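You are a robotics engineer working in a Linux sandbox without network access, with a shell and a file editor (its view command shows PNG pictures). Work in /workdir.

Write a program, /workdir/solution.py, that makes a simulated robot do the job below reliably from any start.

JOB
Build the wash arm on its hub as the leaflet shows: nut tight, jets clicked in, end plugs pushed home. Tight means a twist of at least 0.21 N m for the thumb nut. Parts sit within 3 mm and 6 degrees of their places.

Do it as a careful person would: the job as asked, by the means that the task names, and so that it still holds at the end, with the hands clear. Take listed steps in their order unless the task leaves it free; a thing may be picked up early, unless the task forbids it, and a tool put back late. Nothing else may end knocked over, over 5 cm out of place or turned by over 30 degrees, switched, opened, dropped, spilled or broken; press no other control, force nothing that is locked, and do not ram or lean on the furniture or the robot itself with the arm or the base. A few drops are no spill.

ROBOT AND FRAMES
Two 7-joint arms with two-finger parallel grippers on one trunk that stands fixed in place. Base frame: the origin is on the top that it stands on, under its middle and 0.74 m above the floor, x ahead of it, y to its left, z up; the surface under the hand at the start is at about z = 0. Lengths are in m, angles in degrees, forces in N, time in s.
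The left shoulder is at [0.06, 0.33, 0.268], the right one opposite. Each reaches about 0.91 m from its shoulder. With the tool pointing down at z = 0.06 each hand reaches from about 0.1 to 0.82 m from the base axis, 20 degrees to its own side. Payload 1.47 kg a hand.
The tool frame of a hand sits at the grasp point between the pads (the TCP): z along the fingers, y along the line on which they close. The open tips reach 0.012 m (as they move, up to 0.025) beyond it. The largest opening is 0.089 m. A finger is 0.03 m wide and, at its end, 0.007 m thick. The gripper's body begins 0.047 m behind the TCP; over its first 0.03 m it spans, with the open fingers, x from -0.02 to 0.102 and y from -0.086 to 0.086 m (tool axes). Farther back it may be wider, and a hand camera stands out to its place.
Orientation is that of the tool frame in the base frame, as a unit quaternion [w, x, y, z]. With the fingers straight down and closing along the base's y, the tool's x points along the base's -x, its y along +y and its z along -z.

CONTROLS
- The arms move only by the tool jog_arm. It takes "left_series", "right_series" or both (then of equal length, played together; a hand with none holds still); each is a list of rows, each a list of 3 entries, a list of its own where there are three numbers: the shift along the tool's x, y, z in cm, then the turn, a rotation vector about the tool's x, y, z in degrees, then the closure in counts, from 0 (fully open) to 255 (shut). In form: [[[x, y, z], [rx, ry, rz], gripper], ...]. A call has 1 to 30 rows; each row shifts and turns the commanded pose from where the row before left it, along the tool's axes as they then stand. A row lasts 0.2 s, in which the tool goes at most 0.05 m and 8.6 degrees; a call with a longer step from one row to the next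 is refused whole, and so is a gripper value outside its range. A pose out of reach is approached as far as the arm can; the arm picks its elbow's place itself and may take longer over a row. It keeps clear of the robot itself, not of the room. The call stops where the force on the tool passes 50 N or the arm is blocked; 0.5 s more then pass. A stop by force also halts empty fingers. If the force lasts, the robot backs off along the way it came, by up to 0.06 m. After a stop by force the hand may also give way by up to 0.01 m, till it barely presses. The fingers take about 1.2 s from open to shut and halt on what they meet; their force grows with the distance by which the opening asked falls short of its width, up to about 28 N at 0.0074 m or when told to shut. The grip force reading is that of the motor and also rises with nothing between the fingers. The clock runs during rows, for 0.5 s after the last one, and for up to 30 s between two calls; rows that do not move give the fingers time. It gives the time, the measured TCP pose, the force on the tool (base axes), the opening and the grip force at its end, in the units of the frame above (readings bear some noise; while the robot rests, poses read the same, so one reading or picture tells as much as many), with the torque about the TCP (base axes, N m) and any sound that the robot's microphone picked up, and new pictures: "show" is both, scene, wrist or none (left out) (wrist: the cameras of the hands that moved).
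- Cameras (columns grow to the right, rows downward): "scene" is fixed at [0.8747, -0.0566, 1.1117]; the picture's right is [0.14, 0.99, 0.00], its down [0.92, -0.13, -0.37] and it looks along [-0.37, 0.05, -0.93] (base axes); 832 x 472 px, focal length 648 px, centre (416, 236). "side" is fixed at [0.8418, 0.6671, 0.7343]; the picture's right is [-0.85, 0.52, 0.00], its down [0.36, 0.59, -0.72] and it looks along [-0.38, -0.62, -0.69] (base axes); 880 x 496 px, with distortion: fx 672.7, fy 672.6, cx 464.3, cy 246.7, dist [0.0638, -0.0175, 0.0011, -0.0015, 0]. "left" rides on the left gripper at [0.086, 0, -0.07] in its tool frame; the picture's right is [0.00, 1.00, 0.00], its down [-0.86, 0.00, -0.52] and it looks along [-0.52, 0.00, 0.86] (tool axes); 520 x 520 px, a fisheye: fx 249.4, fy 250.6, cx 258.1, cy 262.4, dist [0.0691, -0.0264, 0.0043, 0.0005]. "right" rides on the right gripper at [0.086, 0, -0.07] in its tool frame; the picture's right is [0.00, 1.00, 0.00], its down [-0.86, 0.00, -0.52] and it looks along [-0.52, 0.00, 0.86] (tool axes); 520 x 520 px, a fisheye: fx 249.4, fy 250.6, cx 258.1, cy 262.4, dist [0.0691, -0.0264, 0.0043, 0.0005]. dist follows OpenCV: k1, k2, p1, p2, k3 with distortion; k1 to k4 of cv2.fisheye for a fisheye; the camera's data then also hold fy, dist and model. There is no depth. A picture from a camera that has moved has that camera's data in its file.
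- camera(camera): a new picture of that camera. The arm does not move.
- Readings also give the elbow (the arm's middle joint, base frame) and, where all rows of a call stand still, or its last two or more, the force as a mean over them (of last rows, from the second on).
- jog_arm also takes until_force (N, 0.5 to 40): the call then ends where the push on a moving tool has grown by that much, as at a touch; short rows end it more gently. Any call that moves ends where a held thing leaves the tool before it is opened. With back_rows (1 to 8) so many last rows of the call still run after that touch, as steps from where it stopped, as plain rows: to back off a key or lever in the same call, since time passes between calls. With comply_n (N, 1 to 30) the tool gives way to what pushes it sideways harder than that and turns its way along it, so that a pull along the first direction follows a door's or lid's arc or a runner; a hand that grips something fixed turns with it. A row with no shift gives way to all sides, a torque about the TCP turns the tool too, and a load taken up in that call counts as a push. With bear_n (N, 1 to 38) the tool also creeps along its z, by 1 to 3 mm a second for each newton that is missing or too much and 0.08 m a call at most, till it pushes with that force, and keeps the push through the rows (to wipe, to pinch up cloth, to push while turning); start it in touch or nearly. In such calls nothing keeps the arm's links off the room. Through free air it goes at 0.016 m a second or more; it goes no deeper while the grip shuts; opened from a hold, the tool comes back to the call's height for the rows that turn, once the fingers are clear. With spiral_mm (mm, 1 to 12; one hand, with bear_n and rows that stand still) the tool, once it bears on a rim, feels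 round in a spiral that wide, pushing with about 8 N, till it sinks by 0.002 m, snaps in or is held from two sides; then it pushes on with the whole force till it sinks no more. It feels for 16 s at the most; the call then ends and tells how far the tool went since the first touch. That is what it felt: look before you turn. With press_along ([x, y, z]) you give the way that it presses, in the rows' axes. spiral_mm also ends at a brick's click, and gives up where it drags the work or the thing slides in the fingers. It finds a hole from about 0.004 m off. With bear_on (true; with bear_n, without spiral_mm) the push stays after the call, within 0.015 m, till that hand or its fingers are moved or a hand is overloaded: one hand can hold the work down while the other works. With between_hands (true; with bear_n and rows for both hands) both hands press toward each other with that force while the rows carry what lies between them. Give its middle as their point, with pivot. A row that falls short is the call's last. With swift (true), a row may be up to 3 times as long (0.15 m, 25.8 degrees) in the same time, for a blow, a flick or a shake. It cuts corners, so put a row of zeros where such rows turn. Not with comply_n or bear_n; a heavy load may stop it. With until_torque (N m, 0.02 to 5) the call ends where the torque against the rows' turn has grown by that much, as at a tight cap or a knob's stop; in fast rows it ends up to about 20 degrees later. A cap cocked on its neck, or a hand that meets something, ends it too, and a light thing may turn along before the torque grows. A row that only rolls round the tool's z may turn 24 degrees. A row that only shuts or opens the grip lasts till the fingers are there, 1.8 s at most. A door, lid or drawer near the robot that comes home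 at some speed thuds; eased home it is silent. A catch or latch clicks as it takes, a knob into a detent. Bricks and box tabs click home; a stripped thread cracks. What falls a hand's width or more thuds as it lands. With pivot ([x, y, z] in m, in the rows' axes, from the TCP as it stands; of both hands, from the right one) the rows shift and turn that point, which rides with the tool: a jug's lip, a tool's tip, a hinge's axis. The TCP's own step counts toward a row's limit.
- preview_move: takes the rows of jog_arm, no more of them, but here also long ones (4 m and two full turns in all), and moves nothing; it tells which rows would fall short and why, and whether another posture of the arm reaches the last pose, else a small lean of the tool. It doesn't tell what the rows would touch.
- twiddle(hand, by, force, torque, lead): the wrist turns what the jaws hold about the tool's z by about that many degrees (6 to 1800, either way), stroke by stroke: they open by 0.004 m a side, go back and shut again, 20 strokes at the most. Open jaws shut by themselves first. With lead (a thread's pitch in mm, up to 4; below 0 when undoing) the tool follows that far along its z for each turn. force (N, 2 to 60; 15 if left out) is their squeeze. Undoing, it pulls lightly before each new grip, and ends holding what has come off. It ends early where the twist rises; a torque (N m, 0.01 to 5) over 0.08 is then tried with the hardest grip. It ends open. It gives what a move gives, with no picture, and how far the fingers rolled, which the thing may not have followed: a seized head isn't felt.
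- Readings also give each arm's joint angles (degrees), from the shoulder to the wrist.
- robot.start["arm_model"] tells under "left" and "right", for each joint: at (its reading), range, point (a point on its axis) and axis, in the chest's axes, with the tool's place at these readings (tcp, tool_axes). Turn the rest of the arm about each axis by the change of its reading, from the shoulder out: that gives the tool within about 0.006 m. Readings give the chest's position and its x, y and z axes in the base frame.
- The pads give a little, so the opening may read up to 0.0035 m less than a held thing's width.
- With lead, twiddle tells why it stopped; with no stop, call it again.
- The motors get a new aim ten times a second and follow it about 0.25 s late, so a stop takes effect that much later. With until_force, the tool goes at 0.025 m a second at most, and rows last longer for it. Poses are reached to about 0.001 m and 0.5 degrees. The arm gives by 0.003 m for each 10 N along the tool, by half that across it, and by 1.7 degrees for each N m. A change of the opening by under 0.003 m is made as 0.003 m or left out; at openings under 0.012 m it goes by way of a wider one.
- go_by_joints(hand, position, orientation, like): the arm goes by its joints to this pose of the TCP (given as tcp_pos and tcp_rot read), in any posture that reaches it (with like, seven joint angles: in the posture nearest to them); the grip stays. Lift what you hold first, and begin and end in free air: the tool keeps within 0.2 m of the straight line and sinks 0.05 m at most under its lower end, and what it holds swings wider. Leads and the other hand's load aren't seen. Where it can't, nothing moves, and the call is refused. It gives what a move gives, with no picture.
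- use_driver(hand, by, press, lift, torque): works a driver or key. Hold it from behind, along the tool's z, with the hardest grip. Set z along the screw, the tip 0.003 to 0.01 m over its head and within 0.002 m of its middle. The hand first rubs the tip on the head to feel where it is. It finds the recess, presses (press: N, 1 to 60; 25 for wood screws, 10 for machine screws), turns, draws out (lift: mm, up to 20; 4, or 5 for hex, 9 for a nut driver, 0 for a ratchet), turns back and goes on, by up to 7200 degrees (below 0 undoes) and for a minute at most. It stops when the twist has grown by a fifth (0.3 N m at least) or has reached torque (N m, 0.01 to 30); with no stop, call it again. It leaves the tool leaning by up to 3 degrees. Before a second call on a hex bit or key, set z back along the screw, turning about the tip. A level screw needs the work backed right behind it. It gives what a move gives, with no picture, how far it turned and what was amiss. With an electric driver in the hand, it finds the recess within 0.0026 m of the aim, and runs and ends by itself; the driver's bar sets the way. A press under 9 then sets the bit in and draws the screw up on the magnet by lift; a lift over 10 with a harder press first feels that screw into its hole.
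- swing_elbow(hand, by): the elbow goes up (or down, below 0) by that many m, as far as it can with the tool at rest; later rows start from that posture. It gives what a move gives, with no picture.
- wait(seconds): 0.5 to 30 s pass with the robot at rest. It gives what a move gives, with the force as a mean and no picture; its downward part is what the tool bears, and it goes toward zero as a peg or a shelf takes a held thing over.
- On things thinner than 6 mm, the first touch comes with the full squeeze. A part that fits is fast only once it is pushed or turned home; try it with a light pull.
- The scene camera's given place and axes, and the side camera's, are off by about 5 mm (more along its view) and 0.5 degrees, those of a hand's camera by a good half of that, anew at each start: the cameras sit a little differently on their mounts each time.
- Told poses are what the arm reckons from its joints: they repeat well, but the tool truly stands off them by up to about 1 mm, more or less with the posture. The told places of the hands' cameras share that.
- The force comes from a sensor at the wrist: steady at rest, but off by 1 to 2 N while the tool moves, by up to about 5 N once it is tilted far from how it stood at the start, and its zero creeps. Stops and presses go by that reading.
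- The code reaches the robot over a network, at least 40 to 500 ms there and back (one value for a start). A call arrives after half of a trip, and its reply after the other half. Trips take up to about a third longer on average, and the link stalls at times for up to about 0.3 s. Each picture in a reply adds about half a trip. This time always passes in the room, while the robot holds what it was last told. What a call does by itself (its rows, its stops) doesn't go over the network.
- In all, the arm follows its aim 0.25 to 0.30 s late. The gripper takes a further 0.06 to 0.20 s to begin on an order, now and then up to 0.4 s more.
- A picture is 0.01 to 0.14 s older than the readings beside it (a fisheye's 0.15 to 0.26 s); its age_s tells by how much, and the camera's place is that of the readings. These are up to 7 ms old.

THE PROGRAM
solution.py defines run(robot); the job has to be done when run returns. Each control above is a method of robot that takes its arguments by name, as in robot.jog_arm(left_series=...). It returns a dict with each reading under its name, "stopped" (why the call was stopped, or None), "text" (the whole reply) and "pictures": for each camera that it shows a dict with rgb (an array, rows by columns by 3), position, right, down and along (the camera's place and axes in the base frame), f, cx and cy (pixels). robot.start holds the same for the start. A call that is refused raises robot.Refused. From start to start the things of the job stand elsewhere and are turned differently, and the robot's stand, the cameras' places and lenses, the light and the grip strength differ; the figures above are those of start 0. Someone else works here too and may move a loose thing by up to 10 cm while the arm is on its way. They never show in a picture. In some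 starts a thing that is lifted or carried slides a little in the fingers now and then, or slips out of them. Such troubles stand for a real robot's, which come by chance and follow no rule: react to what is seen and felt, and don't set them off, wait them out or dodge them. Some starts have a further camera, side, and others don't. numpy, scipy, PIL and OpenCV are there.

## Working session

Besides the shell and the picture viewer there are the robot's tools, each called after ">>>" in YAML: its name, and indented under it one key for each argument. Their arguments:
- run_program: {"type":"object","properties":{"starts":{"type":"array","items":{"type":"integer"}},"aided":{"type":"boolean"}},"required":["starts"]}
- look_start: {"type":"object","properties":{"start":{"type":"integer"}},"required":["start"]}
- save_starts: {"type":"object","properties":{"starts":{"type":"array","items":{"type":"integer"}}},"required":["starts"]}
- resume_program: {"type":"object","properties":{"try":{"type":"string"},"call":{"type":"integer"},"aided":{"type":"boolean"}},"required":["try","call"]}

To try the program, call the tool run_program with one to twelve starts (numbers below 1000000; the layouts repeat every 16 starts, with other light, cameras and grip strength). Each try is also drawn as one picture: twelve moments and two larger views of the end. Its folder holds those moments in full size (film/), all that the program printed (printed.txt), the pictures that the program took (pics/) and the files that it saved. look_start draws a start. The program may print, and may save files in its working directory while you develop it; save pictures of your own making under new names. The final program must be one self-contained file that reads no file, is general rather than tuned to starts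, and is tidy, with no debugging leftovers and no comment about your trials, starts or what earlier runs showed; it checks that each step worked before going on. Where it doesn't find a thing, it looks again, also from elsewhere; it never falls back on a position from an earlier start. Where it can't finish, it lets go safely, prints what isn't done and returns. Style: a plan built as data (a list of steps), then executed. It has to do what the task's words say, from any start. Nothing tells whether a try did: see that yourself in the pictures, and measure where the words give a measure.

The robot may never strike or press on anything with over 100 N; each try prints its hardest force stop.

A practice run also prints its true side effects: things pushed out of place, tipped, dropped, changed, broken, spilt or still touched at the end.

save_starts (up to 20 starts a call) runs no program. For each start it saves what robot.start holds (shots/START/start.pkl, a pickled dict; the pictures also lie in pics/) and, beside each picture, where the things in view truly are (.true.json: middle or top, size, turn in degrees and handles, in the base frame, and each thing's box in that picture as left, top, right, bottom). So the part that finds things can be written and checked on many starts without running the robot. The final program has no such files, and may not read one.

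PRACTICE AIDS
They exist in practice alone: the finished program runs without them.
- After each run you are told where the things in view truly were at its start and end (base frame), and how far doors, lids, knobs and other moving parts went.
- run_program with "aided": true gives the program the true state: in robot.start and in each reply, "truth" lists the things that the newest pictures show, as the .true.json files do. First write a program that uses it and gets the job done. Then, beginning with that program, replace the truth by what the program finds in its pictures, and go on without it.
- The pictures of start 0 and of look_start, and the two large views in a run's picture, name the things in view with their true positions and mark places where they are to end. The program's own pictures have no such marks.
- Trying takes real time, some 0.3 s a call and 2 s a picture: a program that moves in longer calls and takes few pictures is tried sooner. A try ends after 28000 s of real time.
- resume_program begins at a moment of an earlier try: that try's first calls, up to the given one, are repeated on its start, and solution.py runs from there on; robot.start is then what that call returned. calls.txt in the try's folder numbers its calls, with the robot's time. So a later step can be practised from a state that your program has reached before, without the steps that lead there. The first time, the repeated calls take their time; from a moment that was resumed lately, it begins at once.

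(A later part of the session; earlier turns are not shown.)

```bash
cd /workdir && cat src/70_bench.py src/60_hand.py
```

```text
# ---------------------------------------------------------------- what is where

@dataclass(eq=False)
class Seat:
    """A part's place in the hub's frame, whose x axis runs along the wash arm.

    The part goes in against the z axis of the pose. Counted back from there, it is clear of
    everything at `free`, meets the close fit at `mouth`, and rests at `loose` until forced home.
    A shallow seat has a `rim`: a shift aside by which the part is sure to miss the mouth.
    """
    name: str
    kind: str
    pose: np.ndarray
    free: float
    mouth: float
    loose: float = 0.0
    rim: tuple = None


RING = Seat("bearing ring", "ring", shift(z=0.0345), 0.063, 0.042)
ARM = Seat("wash arm", "arm", shift(z=0.055), 0.054, 0.033)
SPACER = Seat("brass spacer", "spacer", shift(z=0.076), 0.021, 0.021)
NUT = Seat("thumb nut", "nut", shift(z=0.0885), 0.013, 0.013, 0.0075, (0, 0.004, 0))
SIDES = {"first": 1, "second": -1}
JET_SEATS = [Seat(f"{hole} jet on the {side} side", kind, shift(sign * radius, 0, 0.069), 0.008, 0.008, 0.001, (sign * 0.007, 0, 0))
             for hole, kind, radius in (("inner", "blue jet", 0.048), ("middle", "blue jet", 0.089), ("outer", "red jet", 0.130))
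             for side, sign in SIDES.items()]
PLUG_SEATS = [Seat(f"{side} end plug", "plug", shift(sign * 0.164, 0, 0.055) @ turn(Y, sign * 90), 0.027, 0.027, 0.002)
              for side, sign in SIDES.items()]
SEATS = [RING, ARM, SPACER, NUT] + JET_SEATS + PLUG_SEATS

PARKED = np.radians([25, -20, 0, 75, -90, 88, 0])
TABLE = Thing("table", np.eye(4))


class Bench:
    """What the robot knows: the hub, the things that lie about, and how far from home each fitted part is."""

    def __init__(self, robot):
        readings = dict(robot.start)
        self.robot = robot
        self.last_seen = {}
        self.hands = [Hand(robot, readings, self.last_seen, side) for side in ("left", "right")]
        self.hub = None
        self.things = []
        self.short = {}
        self.failed_routes = []
        self.surveys = 0

    def other(self, hand):
        return self.hands[hand is self.hands[0]]

    def known(self, *kinds):
        return [thing for thing in self.things if thing.kind in kinds]

    def missing(self):
        """How many parts of each kind are neither fitted nor known to lie somewhere."""
        wanted = Counter(seat.kind for seat in SEATS if seat not in self.short)
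        return wanted - Counter(thing.kind for thing in self.things)

    def seated(self, seat):
        return Thing(seat.kind, self.hub.pose @ seat.pose @ shift(z=self.short.get(seat, seat.loose)))

    def assembly(self, without=None):
        return [self.hub] + [self.seated(seat) for seat in self.short if seat is not without] if self.hub else []

    def work(self):
        """The hub with all that is fitted but the plugs, as one thing: the rotor, once the wash arm is on."""
        parts = [part.at(inverse(self.hub.pose) @ part.pose) for part in self.assembly() if part.kind != "plug"]
        return Thing("rotor" if ARM in self.short else "hub", self.hub.pose, shape=Group(parts))

    def supports(self):
        return self.known(*TOPS) + [self.hub]

    def surroundings(self, without=None):
        return [Thing(thing.kind, thing.pose, shape=KEEP_OUT.get(thing.kind)) for thing in self.things if thing is not without]

    def obstacles(self, without=None):
        """All that a hand must keep off, without the given part or seat."""
        return [TABLE] + self.surroundings(without) + self.assembly(without)

    def robot_parts(self, other, posture, link="link"):
        """The feet of both arms, and the other hand's arm in the given posture."""
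        feet = [level(arm.linkage.shoulder) + height * Z for arm in self.hands for height in (0.05, 0.12, 0.19, 0.26)]
        links = [Thing("link", flat(centre)) for centre in feet]
        links += [Thing(link, flat(centre)) for centre in other.linkage.balls(posture[None])[0]]
        return links + gripper(other.linkage.forward(posture[None])[0][0], other.opening)

    def failures(self, route):
        return sum(route.resembles(failed) for failed in self.failed_routes)

    def swung(self, degrees):
        """The bench as it would be with the wash arm turned on its hub."""
        bench = copy(self)
        bench.hub = self.hub.at(self.hub.pose @ turn(Z, degrees))
        return bench


# ---------------------------------------------------------------- moving a hand

STIFFNESS = 2200.0
FIRM_PUSH = 36.0


class Setback(Exception):
    """Something did not go as planned; looking again and trying anew may mend it."""


class Lost(Setback):
    """One of the large things is not where it was believed to be."""


class Refusal(Setback):
    """A move could not be made."""


class Hand:
    """One arm with its gripper and camera. Both hands share the newest readings, and where each kind of part was last seen.

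    aim: the commanded pose; load: the part held, in the tool frame; route: the route that it is on.
    """

    def __init__(self, robot, readings, last_seen, side):
        self.robot, self.readings, self.last_seen, self.side = robot, readings, last_seen, side
        self.linkage = Linkage(robot.start, side)
        self.mount = NOMINAL_MOUNT
        self.closure = 0
        self.overviews = []
        self.picture = self.load = self.route = self.taking_route = None
        self.aim, self.idle_force = self.pose, self.force

    @property
    def pose(self):
        quaternion = np.roll(self.readings[self.side + "_tcp_rot"], -1)
        return frame(Rotation.from_quat(quaternion).as_matrix(), self.readings[self.side + "_tcp_pos"])

    @property
    def posture(self):
        return np.radians(self.readings[self.side + "_joint angles"])

    @property
    def force(self):
        return np.array(self.readings[self.side + "_force"])

    @property
    def contact_force(self):
        return self.force - self.idle_force

    @property
    def opening(self):
        return self.readings[self.side + "_grip_width"]

    def call(self, control, end=None, may_stop=False, **arguments):
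        try:
            reply = getattr(self.robot, control)(**arguments)
        except self.robot.Refused as refusal:
            raise Refusal(str(refusal)) from refusal
        self.readings.update(reply)
        self.aim = self.pose if reply["stopped"] or end is None else end
        if load := self.load:
            self.last_seen[load.kind] = apply(self.pose, load.place)
            if self.opening < 5 * MM or "left the tool" in (reply["stopped"] or ""):
                self.load = None
                raise Setback(f"the {load.kind} slipped out of the fingers")
        if reply["stopped"] and not may_stop:
            raise Setback(reply["stopped"])
        return reply

    def series(self, poses):
        """The argument of jog_arm that leads this hand through the poses."""
        steps = [inverse(start) @ end for start, end in zip([self.aim] + poses, poses)]
        turns = [Rotation.from_matrix(step[:3, :3]).as_rotvec(degrees=True) for step in steps]
        return {self.side + "_series": [[(100 * origin(step)).tolist(), rotation.tolist(), self.closure]
                                        for step, rotation in zip(steps, turns)]}

    def jog(self, poses, **options):
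        if len(poses) > 30:
            self.jog(poses[:-30])
        return self.call("jog_arm", poses[-1], **self.series(poses[-30:]), **options)

    def move(self, target, step=0.025, **options):
        return self.jog(between(self.aim, target, step, 8), **options)

    def trim(self):
        """In free air, brings the record of the commanded pose to within the arm's play of the true one."""
        play = np.repeat([0.55 * MM, 0.005], 3)
        self.aim = nudged(self.pose, np.clip(twist_between(self.pose, self.aim), -play, play))

    def settle(self, target):
        """Moves to a pose in free air, and corrects what the move left over."""
        for _ in range(3):
            self.move(target)
            self.trim()
            if all(apart(self.pose, target) < (1.3 * MM, 0.8)):
                return
        if any(apart(self.pose, target) > (3 * MM, 2)):
            raise Setback("the arm fell short of its pose")

    def snapped(self, places):
        """The nearest places that the tool can take: it moves by whole millimetres."""
        return origin(self.pose) + np.round((places - origin(self.pose)) / MM) * MM

    def feel(self, target, force):
        """Moves gently toward the target until a push of that force, and gives how far it stays short."""
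        self.move(target, max(4 * MM, apart(self.aim, target)[0] / 28), until_force=force, may_stop=True)
        return apart(self.pose, target)[0]

    def tare(self):
        """Notes the force reading at rest in free air."""
        self.jog([self.aim] * 2)
        self.idle_force = self.force

    def open_to(self, opening):
        self.load = None
        closure = int(np.clip(round(255 * (1 - opening / FULL_OPENING)), 0, 255))
        if closure != self.closure:
            self.closure = closure
            self.jog([self.aim])

    def go_by_joints(self, posture, halvings=3):
        """Goes to a posture; a move that is refused is tried again in halves."""
        pose = self.linkage.forward(posture[None])[0][0]
        try:
            self.call("go_by_joints", pose, hand=self.side, position=origin(pose).tolist(), like=np.degrees(posture).tolist(),
                      orientation=np.roll(Rotation.from_matrix(pose[:3, :3]).as_quat(), 1).tolist())
        except Refusal:
            if not halvings:
                raise
            for waypoint in ((self.posture + posture) / 2, posture):
                self.go_by_joints(waypoint, halvings - 1)

    def look(self, target):
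        """Moves to the target and gives the view from there, without the gripper and its load."""
        self.picture = self.jog(between(self.aim, target, 0.025, 8) + [target] * 2, show="wrist")["pictures"][self.side]
        self.trim()
        view = View(self.picture)
        axes = Rotation.from_matrix(view.pose[:3, :3] @ NOMINAL_MOUNT[:3, :3].T).as_matrix()
        tool = frame(axes, origin(self.pose))
        view.pose = tool @ self.mount
        view.mask(hull for thing in gripper(tool, self.opening)[:1] + carried(tool, self.load) for hull in thing.hulls())
        return view


def carried(tool, load):
    return [load.at(tool @ load.pose)] if load else []


def jog_together(hands, steps, rows=1, **options):
    """Shifts one hand or both by a short step each, and keeps them there for the other rows."""
    targets = [moved(hand.aim, step) for hand, step in zip(hands, steps)]
    for hand, target in zip(hands, targets):
        options.update(hand.series([target] * rows))
    reply = hands[0].call("jog_arm", may_stop=True, **options)
    for hand, target in zip(hands, targets):
        hand.aim = hand.pose if reply["stopped"] else target
    return reply


def ease_off(hands):
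    """Lets the hands yield until they hardly push any more."""
    for _ in range(8):
        if max(length(hand.contact_force) for hand in hands) > 3:
            jog_together(hands, [hand.contact_force / STIFFNESS for hand in hands])
    for hand in hands:
        hand.aim = hand.pose


def press(hand, direction, stroke):
    """Raises a hand's push bit by bit; gives whether it met a snap or a firm stop within the stroke."""
    start, snapped, firm, travel = origin(hand.pose), False, 0, 0.0
    for _ in range(60):
        push = -hand.contact_force @ direction
        firm += push > FIRM_PUSH
        if snapped or firm == 2 or travel > stroke:
            break
        error = min(push + 6, FIRM_PUSH + 3) * direction + hand.contact_force
        snapped = "snap" in jog_together([hand], [unit(error) * min(length(error) / STIFFNESS, 3.5 * MM)])["text"]
        before, travel = travel, (origin(hand.pose) - start) @ direction
        firm *= travel - before < 0.7 * MM
    hand.jog([hand.pose], may_stop=True)
    return snapped or firm == 2


def squeeze(left, right, stroke):
    """Presses the hands toward each other, evenly and bit by bit; gives whether both met a firm stop within the stroke.

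    The arms bend aside under load, which would cock what is pushed, so each hand is led back to the line.
    """
    def places():
        return np.array([origin(left.pose), origin(right.pose)])

    def pushes():
        return np.maximum([-left.contact_force, right.contact_force] @ along, 0)

    def close_in(force):
        before, bent = places(), np.array([left.contact_force, right.contact_force]) / STIFFNESS
        steps = np.cross(along, np.cross(start + bent - before, along)) + bent.mean(0) @ along * along
        jog_together([left, right], steps, 6, between_hands=True, bear_n=float(force),
                     pivot=((before[0] - before[1]) / 2 @ right.aim[:3, :3]).tolist())
        return (1, -1) @ (places() - before) @ along

    start, firm = places(), 0
    along = unit(start[1] - start[0])
    for _ in range(20):
        travel = close_in(min(pushes().mean() + 7, FIRM_PUSH + 1.5))
        stroke -= travel
        firm = (firm + (pushes().min() > FIRM_PUSH - 1.5)) * (travel < MM)
        if firm == 2 or stroke < 0:
            break
    for share in (0.67, 0.33) if firm == 2 else ():
        close_in(share * FIRM_PUSH)
    ease_off([left, right])
    return firm == 2
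```

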